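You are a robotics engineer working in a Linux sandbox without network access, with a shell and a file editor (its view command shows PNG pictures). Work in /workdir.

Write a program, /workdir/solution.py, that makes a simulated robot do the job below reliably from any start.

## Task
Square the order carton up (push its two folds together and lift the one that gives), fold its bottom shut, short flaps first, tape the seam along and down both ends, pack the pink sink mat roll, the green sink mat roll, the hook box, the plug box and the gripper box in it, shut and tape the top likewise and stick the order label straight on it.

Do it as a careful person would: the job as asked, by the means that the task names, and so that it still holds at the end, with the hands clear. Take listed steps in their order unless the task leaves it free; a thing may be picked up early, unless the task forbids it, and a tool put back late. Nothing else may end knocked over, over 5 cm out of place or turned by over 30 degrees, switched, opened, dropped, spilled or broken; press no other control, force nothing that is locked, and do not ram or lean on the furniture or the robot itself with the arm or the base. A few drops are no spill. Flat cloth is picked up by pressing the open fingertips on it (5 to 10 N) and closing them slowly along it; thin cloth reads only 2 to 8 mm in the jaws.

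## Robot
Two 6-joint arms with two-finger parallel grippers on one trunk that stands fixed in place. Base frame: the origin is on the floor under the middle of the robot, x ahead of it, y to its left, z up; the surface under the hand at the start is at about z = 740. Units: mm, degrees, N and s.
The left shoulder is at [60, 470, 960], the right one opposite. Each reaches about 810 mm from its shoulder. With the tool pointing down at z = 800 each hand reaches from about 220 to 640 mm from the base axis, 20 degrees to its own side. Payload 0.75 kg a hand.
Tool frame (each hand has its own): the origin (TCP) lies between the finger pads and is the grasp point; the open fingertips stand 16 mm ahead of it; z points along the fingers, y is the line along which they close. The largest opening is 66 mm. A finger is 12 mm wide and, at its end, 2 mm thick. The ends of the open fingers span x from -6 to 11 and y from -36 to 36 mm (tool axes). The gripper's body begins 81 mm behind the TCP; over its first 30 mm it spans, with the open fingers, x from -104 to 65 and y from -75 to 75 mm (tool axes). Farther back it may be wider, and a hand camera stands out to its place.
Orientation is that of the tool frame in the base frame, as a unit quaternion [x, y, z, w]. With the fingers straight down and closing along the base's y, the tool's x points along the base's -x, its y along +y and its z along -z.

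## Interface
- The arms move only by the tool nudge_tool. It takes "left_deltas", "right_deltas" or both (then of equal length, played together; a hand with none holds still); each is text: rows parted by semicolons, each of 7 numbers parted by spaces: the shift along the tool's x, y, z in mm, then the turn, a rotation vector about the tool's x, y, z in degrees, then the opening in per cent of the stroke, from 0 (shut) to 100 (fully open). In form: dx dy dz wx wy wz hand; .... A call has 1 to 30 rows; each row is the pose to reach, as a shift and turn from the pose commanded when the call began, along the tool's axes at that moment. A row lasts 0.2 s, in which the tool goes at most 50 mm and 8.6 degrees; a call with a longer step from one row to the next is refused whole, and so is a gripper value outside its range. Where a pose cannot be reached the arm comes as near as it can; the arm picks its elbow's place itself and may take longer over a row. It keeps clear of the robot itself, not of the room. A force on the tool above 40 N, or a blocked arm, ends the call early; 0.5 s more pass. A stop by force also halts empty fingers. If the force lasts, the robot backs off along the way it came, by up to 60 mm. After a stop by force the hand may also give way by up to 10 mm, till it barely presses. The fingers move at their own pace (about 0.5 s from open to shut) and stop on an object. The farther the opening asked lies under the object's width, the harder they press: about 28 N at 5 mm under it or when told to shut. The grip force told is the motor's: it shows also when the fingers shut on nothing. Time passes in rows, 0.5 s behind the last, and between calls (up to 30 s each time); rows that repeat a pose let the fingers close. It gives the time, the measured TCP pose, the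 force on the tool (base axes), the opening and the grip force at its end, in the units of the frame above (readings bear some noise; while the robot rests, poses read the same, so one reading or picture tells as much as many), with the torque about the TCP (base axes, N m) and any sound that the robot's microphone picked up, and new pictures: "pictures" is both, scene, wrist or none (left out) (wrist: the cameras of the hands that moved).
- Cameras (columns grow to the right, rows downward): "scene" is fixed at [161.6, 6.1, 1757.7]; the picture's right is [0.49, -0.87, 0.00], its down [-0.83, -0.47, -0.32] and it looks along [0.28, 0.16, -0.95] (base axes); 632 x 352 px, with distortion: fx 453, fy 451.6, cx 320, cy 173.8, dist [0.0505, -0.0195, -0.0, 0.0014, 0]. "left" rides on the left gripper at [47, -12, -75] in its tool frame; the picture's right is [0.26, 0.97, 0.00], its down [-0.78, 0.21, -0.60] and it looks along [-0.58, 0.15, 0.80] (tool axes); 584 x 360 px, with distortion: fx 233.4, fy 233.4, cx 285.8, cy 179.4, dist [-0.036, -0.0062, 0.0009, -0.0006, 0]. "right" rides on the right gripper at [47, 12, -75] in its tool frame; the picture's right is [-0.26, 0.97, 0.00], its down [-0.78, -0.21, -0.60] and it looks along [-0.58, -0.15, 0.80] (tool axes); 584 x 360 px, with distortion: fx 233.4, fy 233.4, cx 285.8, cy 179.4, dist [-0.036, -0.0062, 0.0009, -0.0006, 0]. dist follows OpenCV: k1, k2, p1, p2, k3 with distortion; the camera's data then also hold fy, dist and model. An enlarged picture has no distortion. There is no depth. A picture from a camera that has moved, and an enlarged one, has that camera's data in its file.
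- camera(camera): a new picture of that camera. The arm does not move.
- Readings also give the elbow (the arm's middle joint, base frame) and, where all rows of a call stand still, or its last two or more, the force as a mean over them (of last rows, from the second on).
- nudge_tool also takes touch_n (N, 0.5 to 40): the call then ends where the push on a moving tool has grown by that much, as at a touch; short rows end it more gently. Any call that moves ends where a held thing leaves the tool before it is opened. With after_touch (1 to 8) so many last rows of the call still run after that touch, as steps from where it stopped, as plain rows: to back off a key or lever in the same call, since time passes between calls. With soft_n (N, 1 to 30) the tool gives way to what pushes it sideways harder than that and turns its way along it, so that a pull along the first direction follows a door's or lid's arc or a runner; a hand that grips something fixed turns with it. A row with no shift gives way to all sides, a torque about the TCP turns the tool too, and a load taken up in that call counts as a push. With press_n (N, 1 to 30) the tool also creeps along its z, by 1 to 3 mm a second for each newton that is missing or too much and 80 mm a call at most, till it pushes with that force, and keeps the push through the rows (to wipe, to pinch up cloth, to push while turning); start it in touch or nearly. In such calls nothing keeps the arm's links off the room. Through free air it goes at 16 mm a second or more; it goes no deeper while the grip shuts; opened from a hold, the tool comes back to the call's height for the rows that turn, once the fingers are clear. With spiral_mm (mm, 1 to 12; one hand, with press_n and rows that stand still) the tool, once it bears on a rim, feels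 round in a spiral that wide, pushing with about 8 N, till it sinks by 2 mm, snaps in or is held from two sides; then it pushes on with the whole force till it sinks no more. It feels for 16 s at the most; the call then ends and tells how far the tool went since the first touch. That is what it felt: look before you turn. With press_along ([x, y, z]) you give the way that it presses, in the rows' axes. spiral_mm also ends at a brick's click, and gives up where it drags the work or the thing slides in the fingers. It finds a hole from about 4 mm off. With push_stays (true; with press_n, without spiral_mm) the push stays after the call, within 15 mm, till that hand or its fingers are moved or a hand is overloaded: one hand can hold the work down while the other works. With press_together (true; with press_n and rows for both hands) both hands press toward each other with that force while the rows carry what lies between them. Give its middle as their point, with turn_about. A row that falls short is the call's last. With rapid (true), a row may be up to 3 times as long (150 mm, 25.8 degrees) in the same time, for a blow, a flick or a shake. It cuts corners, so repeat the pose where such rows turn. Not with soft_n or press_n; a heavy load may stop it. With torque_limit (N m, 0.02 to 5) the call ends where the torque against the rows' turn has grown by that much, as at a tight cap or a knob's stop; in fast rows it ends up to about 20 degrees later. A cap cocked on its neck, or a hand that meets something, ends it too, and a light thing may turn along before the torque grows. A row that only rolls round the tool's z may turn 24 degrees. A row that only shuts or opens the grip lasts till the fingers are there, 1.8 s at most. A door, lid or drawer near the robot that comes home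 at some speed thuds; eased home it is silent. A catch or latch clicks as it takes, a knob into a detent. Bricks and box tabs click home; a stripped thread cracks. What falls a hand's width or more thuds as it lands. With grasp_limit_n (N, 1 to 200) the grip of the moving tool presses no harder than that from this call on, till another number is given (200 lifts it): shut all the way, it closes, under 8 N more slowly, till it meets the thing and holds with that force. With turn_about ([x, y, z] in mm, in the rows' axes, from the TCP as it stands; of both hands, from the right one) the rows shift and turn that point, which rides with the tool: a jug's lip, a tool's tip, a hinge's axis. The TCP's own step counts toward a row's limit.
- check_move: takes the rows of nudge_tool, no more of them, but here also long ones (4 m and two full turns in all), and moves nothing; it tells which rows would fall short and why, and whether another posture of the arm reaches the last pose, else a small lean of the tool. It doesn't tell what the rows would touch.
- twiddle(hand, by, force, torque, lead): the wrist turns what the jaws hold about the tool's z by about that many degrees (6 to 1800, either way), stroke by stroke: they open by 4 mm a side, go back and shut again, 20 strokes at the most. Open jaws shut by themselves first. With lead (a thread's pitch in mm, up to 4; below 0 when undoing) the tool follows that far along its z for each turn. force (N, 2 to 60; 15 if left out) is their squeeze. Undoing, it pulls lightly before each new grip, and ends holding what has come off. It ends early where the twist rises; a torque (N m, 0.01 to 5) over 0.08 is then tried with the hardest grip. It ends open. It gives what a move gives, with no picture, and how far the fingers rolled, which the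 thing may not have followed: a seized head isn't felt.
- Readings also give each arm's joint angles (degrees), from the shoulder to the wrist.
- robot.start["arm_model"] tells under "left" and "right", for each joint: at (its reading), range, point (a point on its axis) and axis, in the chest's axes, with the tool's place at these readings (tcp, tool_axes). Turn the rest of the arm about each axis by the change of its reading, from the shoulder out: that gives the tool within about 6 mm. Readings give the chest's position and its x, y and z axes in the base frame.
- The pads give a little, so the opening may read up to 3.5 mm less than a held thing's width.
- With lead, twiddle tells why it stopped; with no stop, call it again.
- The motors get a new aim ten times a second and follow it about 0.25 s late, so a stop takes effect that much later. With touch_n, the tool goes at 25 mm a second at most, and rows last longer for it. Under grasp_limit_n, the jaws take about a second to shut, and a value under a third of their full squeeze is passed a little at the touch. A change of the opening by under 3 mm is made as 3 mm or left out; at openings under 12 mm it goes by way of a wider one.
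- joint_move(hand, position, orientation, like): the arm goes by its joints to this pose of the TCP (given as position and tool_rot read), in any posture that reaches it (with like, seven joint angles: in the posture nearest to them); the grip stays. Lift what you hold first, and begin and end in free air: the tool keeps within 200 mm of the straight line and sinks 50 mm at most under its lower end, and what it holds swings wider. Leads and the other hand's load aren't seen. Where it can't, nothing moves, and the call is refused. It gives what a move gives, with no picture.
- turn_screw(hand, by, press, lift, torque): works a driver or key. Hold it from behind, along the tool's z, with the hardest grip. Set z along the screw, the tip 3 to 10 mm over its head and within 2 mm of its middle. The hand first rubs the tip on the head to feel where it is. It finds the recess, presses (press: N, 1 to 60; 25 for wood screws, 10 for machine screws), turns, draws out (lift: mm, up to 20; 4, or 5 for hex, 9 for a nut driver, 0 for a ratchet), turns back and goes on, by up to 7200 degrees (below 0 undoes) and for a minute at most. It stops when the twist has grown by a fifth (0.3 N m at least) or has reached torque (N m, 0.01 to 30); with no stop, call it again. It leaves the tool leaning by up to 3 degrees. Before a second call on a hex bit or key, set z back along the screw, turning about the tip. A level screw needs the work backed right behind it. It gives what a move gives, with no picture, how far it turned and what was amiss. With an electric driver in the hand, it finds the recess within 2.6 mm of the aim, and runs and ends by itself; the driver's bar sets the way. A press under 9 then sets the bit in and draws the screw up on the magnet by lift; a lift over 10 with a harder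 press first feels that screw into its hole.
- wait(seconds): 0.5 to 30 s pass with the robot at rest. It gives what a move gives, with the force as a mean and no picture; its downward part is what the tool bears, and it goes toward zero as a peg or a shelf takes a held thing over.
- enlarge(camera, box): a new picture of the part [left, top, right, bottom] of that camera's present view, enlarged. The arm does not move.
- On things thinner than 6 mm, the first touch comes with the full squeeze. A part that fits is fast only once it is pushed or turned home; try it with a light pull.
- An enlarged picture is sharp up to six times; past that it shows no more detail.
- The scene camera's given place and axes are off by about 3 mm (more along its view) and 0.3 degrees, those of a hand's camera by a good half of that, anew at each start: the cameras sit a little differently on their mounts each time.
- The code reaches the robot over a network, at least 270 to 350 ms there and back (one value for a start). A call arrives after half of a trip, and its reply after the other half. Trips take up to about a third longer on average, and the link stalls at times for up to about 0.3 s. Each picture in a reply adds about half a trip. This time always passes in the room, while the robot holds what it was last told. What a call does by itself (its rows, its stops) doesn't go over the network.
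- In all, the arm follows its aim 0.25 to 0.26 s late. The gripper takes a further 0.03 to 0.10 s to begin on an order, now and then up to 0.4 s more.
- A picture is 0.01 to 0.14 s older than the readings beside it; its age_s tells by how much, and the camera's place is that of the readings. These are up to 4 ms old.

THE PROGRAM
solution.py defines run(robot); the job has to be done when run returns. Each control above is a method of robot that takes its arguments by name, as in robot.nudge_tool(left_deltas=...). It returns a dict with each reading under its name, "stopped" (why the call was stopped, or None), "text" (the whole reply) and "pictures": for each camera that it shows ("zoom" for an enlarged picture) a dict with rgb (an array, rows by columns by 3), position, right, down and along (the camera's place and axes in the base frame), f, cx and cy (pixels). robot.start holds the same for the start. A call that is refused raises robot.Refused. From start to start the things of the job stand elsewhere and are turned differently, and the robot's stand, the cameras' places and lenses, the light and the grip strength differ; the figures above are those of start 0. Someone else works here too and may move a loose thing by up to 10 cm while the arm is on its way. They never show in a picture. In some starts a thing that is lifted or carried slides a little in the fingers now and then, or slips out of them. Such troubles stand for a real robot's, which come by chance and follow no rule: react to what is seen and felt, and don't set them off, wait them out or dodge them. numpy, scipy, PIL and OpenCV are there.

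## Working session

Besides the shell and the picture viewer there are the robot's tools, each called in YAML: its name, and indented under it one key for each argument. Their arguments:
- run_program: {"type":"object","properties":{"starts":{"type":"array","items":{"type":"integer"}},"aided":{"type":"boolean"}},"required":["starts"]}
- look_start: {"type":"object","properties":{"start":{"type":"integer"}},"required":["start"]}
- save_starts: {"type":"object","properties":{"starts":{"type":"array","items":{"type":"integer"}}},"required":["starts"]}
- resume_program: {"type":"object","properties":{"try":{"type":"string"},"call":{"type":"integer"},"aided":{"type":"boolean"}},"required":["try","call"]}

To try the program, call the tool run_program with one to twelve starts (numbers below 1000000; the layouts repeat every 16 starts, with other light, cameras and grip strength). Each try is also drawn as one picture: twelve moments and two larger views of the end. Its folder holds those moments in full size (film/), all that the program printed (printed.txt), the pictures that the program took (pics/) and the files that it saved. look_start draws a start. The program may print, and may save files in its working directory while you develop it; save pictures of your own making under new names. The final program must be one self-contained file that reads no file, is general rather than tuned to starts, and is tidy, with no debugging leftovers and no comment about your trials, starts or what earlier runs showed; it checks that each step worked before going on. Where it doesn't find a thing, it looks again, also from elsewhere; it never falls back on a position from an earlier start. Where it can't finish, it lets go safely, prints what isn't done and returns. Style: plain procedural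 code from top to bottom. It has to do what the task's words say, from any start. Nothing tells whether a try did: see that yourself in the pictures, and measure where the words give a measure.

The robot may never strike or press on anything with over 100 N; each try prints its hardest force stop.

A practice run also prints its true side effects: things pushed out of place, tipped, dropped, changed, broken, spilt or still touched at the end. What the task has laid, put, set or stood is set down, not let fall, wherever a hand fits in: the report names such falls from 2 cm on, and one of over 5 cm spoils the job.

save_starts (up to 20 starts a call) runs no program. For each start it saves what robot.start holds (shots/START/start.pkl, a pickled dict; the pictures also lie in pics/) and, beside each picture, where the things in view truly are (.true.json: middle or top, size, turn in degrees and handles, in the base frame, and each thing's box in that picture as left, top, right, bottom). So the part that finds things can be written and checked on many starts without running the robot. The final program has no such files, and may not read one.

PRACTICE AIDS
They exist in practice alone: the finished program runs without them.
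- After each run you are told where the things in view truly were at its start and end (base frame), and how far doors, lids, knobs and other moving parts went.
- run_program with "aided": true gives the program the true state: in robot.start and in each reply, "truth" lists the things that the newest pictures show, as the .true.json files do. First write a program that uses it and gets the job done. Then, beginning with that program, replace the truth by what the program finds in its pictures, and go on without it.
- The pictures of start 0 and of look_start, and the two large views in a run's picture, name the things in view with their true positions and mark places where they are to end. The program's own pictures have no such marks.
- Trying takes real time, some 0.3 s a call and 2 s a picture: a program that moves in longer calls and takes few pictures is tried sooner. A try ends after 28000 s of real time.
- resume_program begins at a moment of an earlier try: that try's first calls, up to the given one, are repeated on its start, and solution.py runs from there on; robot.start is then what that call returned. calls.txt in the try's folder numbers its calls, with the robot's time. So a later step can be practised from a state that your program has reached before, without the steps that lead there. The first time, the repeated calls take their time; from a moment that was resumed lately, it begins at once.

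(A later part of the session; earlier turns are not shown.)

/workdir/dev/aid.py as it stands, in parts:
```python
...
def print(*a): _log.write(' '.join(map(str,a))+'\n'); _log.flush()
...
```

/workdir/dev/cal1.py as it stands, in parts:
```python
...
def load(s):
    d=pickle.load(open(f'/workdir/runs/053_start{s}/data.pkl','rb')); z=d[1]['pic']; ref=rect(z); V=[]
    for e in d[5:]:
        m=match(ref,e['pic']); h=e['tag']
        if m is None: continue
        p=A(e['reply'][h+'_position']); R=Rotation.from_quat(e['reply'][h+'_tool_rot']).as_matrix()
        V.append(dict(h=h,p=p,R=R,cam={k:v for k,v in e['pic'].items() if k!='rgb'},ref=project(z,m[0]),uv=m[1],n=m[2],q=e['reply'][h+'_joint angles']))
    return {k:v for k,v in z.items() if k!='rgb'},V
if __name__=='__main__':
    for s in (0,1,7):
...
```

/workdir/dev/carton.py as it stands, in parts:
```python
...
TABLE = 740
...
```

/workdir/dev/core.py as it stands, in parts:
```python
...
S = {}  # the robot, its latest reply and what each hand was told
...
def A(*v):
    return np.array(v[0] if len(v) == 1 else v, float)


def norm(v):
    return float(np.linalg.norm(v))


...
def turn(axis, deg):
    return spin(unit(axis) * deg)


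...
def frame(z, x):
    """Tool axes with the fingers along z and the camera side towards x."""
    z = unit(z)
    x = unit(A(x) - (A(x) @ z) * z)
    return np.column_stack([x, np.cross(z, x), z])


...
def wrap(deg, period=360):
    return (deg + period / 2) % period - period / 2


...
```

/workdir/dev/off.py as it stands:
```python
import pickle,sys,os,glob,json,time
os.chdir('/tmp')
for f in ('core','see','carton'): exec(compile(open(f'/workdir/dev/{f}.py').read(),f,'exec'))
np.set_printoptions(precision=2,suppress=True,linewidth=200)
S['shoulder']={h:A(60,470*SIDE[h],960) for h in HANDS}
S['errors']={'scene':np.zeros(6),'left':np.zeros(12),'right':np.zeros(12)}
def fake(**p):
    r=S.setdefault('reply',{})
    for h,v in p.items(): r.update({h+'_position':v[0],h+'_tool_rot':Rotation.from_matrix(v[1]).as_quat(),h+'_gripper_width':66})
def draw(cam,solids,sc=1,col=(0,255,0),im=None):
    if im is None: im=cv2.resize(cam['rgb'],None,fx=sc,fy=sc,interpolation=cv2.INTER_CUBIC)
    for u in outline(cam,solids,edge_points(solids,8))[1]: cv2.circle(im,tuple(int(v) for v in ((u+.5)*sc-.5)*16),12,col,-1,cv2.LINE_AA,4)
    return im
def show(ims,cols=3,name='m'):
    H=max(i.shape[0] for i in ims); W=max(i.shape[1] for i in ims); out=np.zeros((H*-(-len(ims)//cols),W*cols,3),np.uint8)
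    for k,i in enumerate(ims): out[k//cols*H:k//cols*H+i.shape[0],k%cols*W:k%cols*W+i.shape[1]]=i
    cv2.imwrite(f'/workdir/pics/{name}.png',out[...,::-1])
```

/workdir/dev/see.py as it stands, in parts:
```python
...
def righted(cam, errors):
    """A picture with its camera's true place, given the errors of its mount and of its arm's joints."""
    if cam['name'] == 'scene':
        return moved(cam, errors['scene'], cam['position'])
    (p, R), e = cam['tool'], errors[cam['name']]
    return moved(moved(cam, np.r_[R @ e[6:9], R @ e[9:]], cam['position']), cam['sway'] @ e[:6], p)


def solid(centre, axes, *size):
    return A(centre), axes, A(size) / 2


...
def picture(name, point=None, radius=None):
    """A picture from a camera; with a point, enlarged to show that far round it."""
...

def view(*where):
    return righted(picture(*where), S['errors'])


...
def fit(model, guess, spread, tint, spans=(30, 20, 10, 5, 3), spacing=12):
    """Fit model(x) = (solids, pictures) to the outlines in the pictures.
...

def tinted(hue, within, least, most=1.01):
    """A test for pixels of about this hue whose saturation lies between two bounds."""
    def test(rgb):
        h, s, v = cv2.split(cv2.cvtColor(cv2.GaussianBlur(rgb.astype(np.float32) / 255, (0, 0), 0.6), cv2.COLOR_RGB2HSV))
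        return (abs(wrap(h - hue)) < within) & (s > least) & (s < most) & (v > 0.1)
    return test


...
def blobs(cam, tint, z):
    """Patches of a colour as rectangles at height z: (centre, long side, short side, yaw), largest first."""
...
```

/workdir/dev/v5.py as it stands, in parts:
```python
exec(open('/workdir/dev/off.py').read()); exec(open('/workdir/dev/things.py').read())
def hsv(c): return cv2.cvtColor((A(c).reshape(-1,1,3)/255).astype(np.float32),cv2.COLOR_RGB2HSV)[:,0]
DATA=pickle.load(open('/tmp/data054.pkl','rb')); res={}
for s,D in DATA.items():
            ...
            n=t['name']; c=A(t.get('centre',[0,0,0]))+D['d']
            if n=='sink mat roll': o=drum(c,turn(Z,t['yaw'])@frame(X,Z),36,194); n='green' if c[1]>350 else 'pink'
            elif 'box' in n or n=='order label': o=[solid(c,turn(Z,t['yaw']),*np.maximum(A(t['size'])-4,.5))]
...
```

View /workdir/pics/m.png

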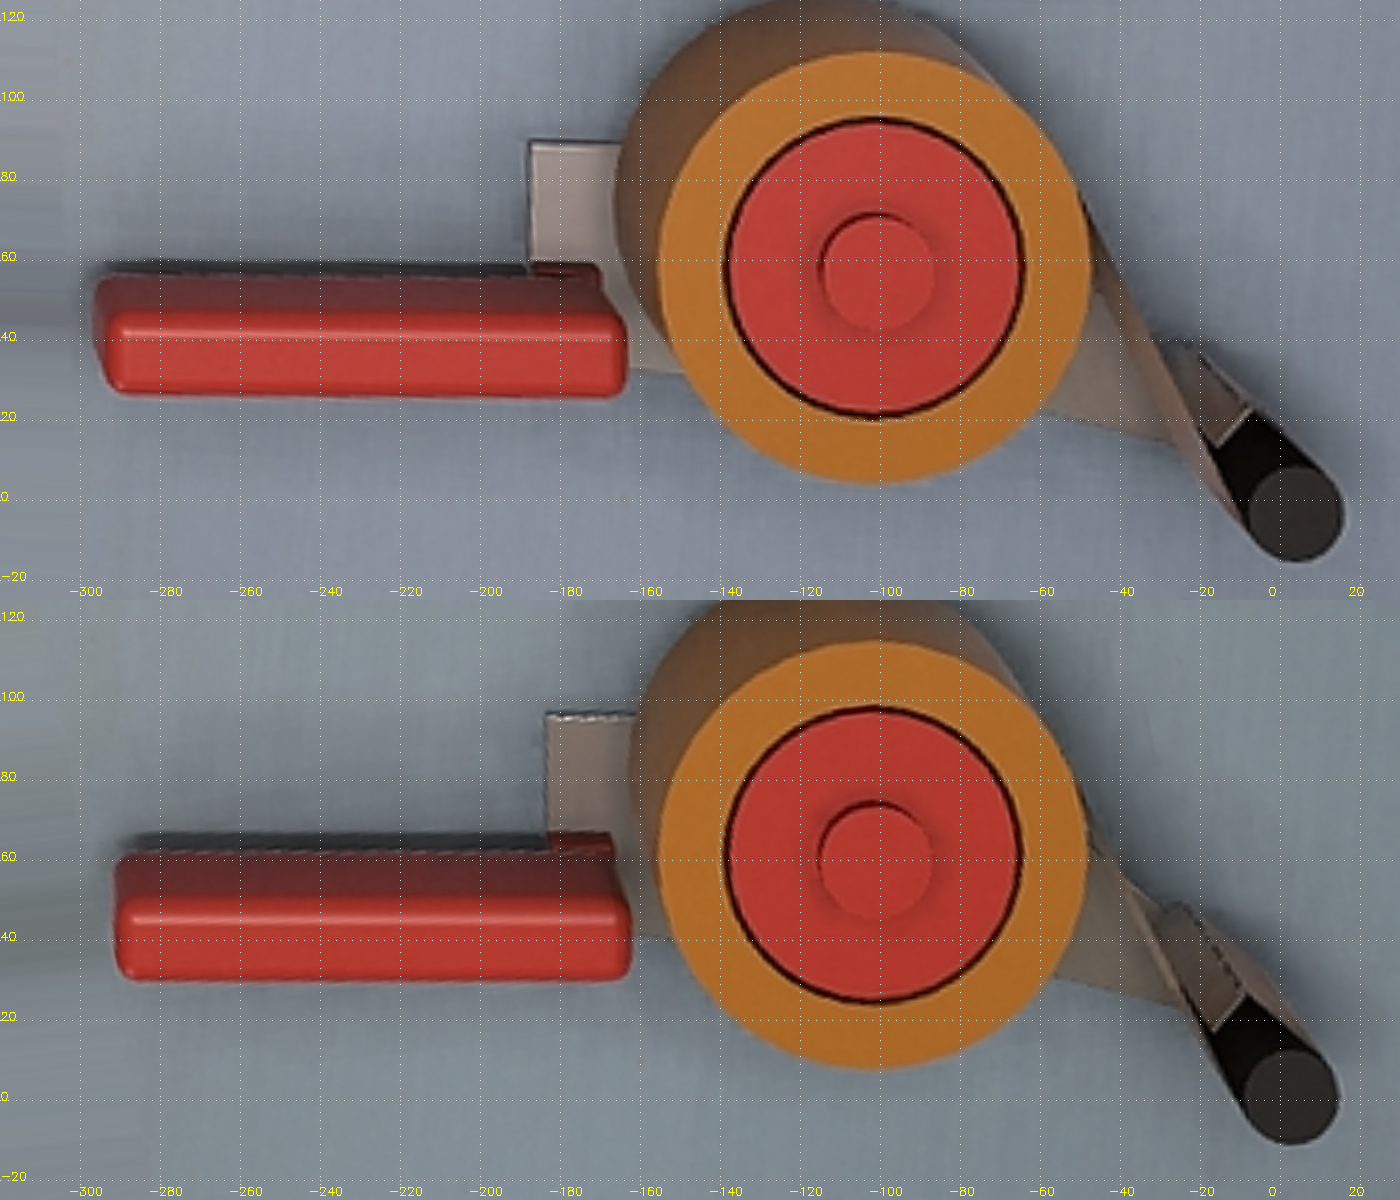

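```bash
cd /workdir && python3 - <<'E'
s=open('/workdir/dev/see.py').read()
s=s.replace('''def tinted(hue, within, least, most=1.01):
    """A test for pixels of about this hue whose saturation lies between two bounds."""
    def test(rgb):
        h, s, v = cv2.split(cv2.cvtColor(cv2.GaussianBlur(rgb.astype(np.float32) / 255, (0, 0), 0.6), cv2.COLOR_RGB2HSV))
        return (abs(wrap(h - hue)) < within) & (s > least) & (s < most) & (v > 0.1)
    return test
''','''def tinted(hue, within, least, most=1.01, bright=0.1):
    """A test for pixels of about this hue whose saturation lies between two bounds."""
    def test(rgb):
        smooth = cv2.GaussianBlur(rgb.astype(np.float32) / 255, (0, 0), 0.6)
        h, s, v = cv2.split(cv2.cvtColor(smooth, cv2.COLOR_RGB2HSV))
        return (abs(wrap(h - hue)) <= within) & (s >= least) & (s < most) & (v > bright)
    return test
''')
s=s.replace('''def view(*where):
    return righted(picture(*where), S['errors'])
''','''def view(name, *where):
    """A picture with its camera's true place, in even colours."""
    cam = righted(picture(name, *where), S['errors'])
    return {**cam, 'rgb': (cam['rgb'] * S['gains'][name]).astype(np.float32)}
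''')
open('/workdir/dev/see.py','w').write(s)
E
cat > dev/things.py <<'E'


# ---------------------------------------------------------------- the goods, the tape gun and the label

def drum(centre, axes, diameter, length):
    """A cylinder along the third axis, as a prism of six blocks."""
    return [solid(centre, axes @ turn(Z, a), diameter * 0.99, diameter * 0.265, length) for a in range(0, 180, 30)]


WHITE = tinted(0, 180, 0, 0.3, bright=0.7)
GUN_HANDLE, GUN_HUB = A(-233, 33, 0), A(-105.5, 60, 27)  # from the roller, as the gun lies

# For each thing: its colour, its size, and the height of the middle of what shows in that colour.
THINGS = {
    'pink sink mat roll': (tinted(-11, 12, 0.2, 0.6), A(200, 40, 40), 20),
    'green sink mat roll': (tinted(122, 25, 0.18), A(200, 40, 40), 20),
    'hook box': (tinted(172, 20, 0.1), A(80, 45, 35), 17.5),
    'plug box': (tinted(45, 8, 0.4), A(50, 50, 35), 17.5),
    'gripper box': (WHITE, A(70, 40, 1), 29.5),
    'label': (WHITE, A(114, 76, 1), 74.5),
    'tape gun': (tinted(3, 11, 0.4), A(128, 22, 28), 29),
}


def shape(name, x, y, yaw):
    _, size, height = THINGS[name]
    centre, axes = A(x, y, TABLE + height), turn(Z, yaw)
    if 'roll' in name:
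        return drum(centre, axes @ frame(X, Z), size[1], size[0])
    hub = drum(centre + axes @ (GUN_HUB - GUN_HANDLE), axes, 71, 1) if name == 'tape gun' else []
    return [solid(centre, axes, *size)] + hub


def candidates(name, cam):
    """Where this picture has patches of the thing's colour and about its size, the likeliest first."""
    tint, size, height = THINGS[name]
    out = []
    for centre, long, short, yaw in blobs(cam, tint, TABLE + height):
        extra = A(long, short) - size[:2]
        if (extra > -0.3 * size[:2]).all() and (extra < 12 + 1.2 * size[2]).all() and abs(centre[1]) < 620 and centre[0] > 200:
            out.append((norm(extra - 0.25 * size[2]), A(*centre[:2], yaw)))
    return [place for _, place in sorted(out, key=lambda c: c[0])]


def recognise(name, cam, guess):
    """The thing's place (x, y, yaw), if its outline fits the picture near the guess."""
    results = []
    for more in ((0, 45) if name == 'plug box' else (0, 180) if name == 'tape gun' else (0,)):
        place, found = fit(lambda x: (shape(name, *x), [cam]), guess + A(0, 0, more), (15, 15, 15),
                           THINGS[name][0], spans=(25, 15, 8, 4, 3), spacing=6)
        results.append((found[0], place))
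    share, place = max(results, key=lambda r: r[0])
    return place if share > 0.55 else None, share
E
cat > dev/v6.py <<'E'
exec(open('/workdir/dev/off.py').read()); exec(open('/workdir/dev/things.py').read())
DATA=pickle.load(open('/tmp/data054.pkl','rb')); ims=[]
def V(cam,D):
    cam=righted(cam,D['e']); return {**cam,'rgb':(cam['rgb']*(A(1.31,1,.67)*120/D['card'][cam['name']])).astype(np.float32)}
def true(name,D):
    for t in D['tr']:
        n=t['name']
        if n=='sink mat roll': n=('green ' if t['centre'][1]>350 else 'pink ')+n
        if name in n and 'feeder' not in n: return np.r_[(A(t['handles'][0] if 'gun' in n else t['centre'])+D['d'])[:2],t['yaw']+(90 if name=='label' else 0)]
if __name__=='__main__':
  for s,D in DATA.items():
    whole=V(D['more'][0],D); out=''; hand=''
    for name,k in zip(THINGS,(3,3,2,2,2,1,4)):
        t=true(name,D); cs=candidates(name,whole); near=[i for i,c in enumerate(cs) if norm(c[:2]-t[:2])<20]
        out+=f' |{name[:2]} {near[0] if near else "-"}/{len(cs)}'
        cam=V(D['more'][k],D)
        if near:
            p,sh=recognise(name,cam,cs[near[0]])
            out+=' %d'%(sh*100)
            if p is not None: e=p-t; e[2]=wrap(e[2],90 if 'plug' in name else 360 if 'gun' in name else 180); out+=str(e.round().astype(int).tolist()).replace(' ','')
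    print(s,out)
E
time python3 dev/v6.py
```

```text
0  |pi 0/1 60[0,0,0] |gr 0/1 67[1,-1,-1] |ho 0/1 100[0,0,0] |pl 0/1 97[0,0,0] |gr 0/1 100[-1,0,0] |la 0/1 100[0,0,0] |ta -/2
1  |pi 0/1 65[0,-1,1] |gr 0/1 65[0,-3,0] |ho 0/1 100[0,0,0] |pl 0/1 97[-1,0,0] |gr 0/1 100[0,-1,0] |la 0/1 100[0,-1,0] |ta 0/1 89[6,0,-179]
2  |pi 0/1 68[0,0,0] |gr 0/1 60[0,-1,0] |ho 0/1 100[0,0,-1] |pl 0/1 97[0,0,0] |gr 0/2 100[0,0,0] |la 0/2 100[1,0,0] |ta -/0
3  |pi 0/1 58[1,-2,0] |gr 0/1 69[1,-1,0] |ho 0/1 100[-1,0,0] |pl 0/1 100[-1,0,0] |gr 0/1 100[-1,0,-1] |la 0/2 100[1,-1,0] |ta 0/1 85[4,1,-180]
4  |pi 0/1 66[-1,-1,0] |gr 0/1 97[-2,-1,0] |ho 0/1 92[1,0,1] |pl 0/1 100[1,-1,0] |gr 0/2 100[1,0,0] |la 0/1 100[-1,0,0] |ta 0/1 84[6,0,0]
5  |pi 0/1 76[-1,0,-1] |gr 0/1 88[-1,2,0] |ho 0/1 100[3,-1,0] |pl 0/1 95[2,0,1] |gr 0/1 100[3,1,1] |la 0/1 100[-2,2,0] |ta 0/1 80[8,1,1]
6  |pi 0/1 66[1,0,0] |gr 0/1 61[3,-1,-1] |ho 0/1 98[-2,1,-1] |pl 0/1 97[-2,0,-1] |gr 0/1 100[-2,-1,0] |la 0/1 100[2,-2,0] |ta 0/1 76[3,2,180]
7  |pi 0/1 73[-1,0,1] |gr 0/1 91[-2,0,0] |ho 0/1 100[1,-1,1] |pl 0/1 100[1,0,1] |gr 0/1 100[1,0,0] |la 0/1 100[-1,0,0] |ta 0/1 82[6,0,1]
9  |pi 0/1 58[1,-1,0] |gr 0/1 67[1,-1,0] |ho 0/1 100[-1,0,0] |pl 0/1 95[-1,0,0] |gr 0/1 100[-1,0,0] |la 0/1 100[2,-1,0] |ta 0/1 94[4,1,-180]Traceback (most recent call last):
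  File "/workdir/dev/v6.py", line 14, in <module>
    t=true(name,D); cs=candidates(name,whole); near=[i for i,c in enumerate(cs) if norm(c[:2]-t[:2])<20]
                                                                                              ~^^^^
TypeError: 'NoneType' object is not subscriptable

real	0m2.972s
user	0m3.021s
sys	0m0.222s
```

```bash
cd /workdir && cat > /tmp/t7.py <<'E'
__name__='x'; exec(open('/workdir/dev/v6.py').read())
for s,k in ((9,None),(0,4)):
    D=DATA[s]; cam=V(D['more'][3] if k is None else D['shots'][k],D); im=np.clip(cam['rgb'],0,255).astype(np.uint8); im=cv2.resize(im,None,fx=2,fy=2,interpolation=cv2.INTER_CUBIC)
    for n in list(THINGS)[:2]: draw(cam,shape(n,*true(n,D)),2,(255,255,0),im)
    ims.append(im[:,250:1150])
show(ims,2)
E
python3 /tmp/t7.py
```

```text
(no output)
```

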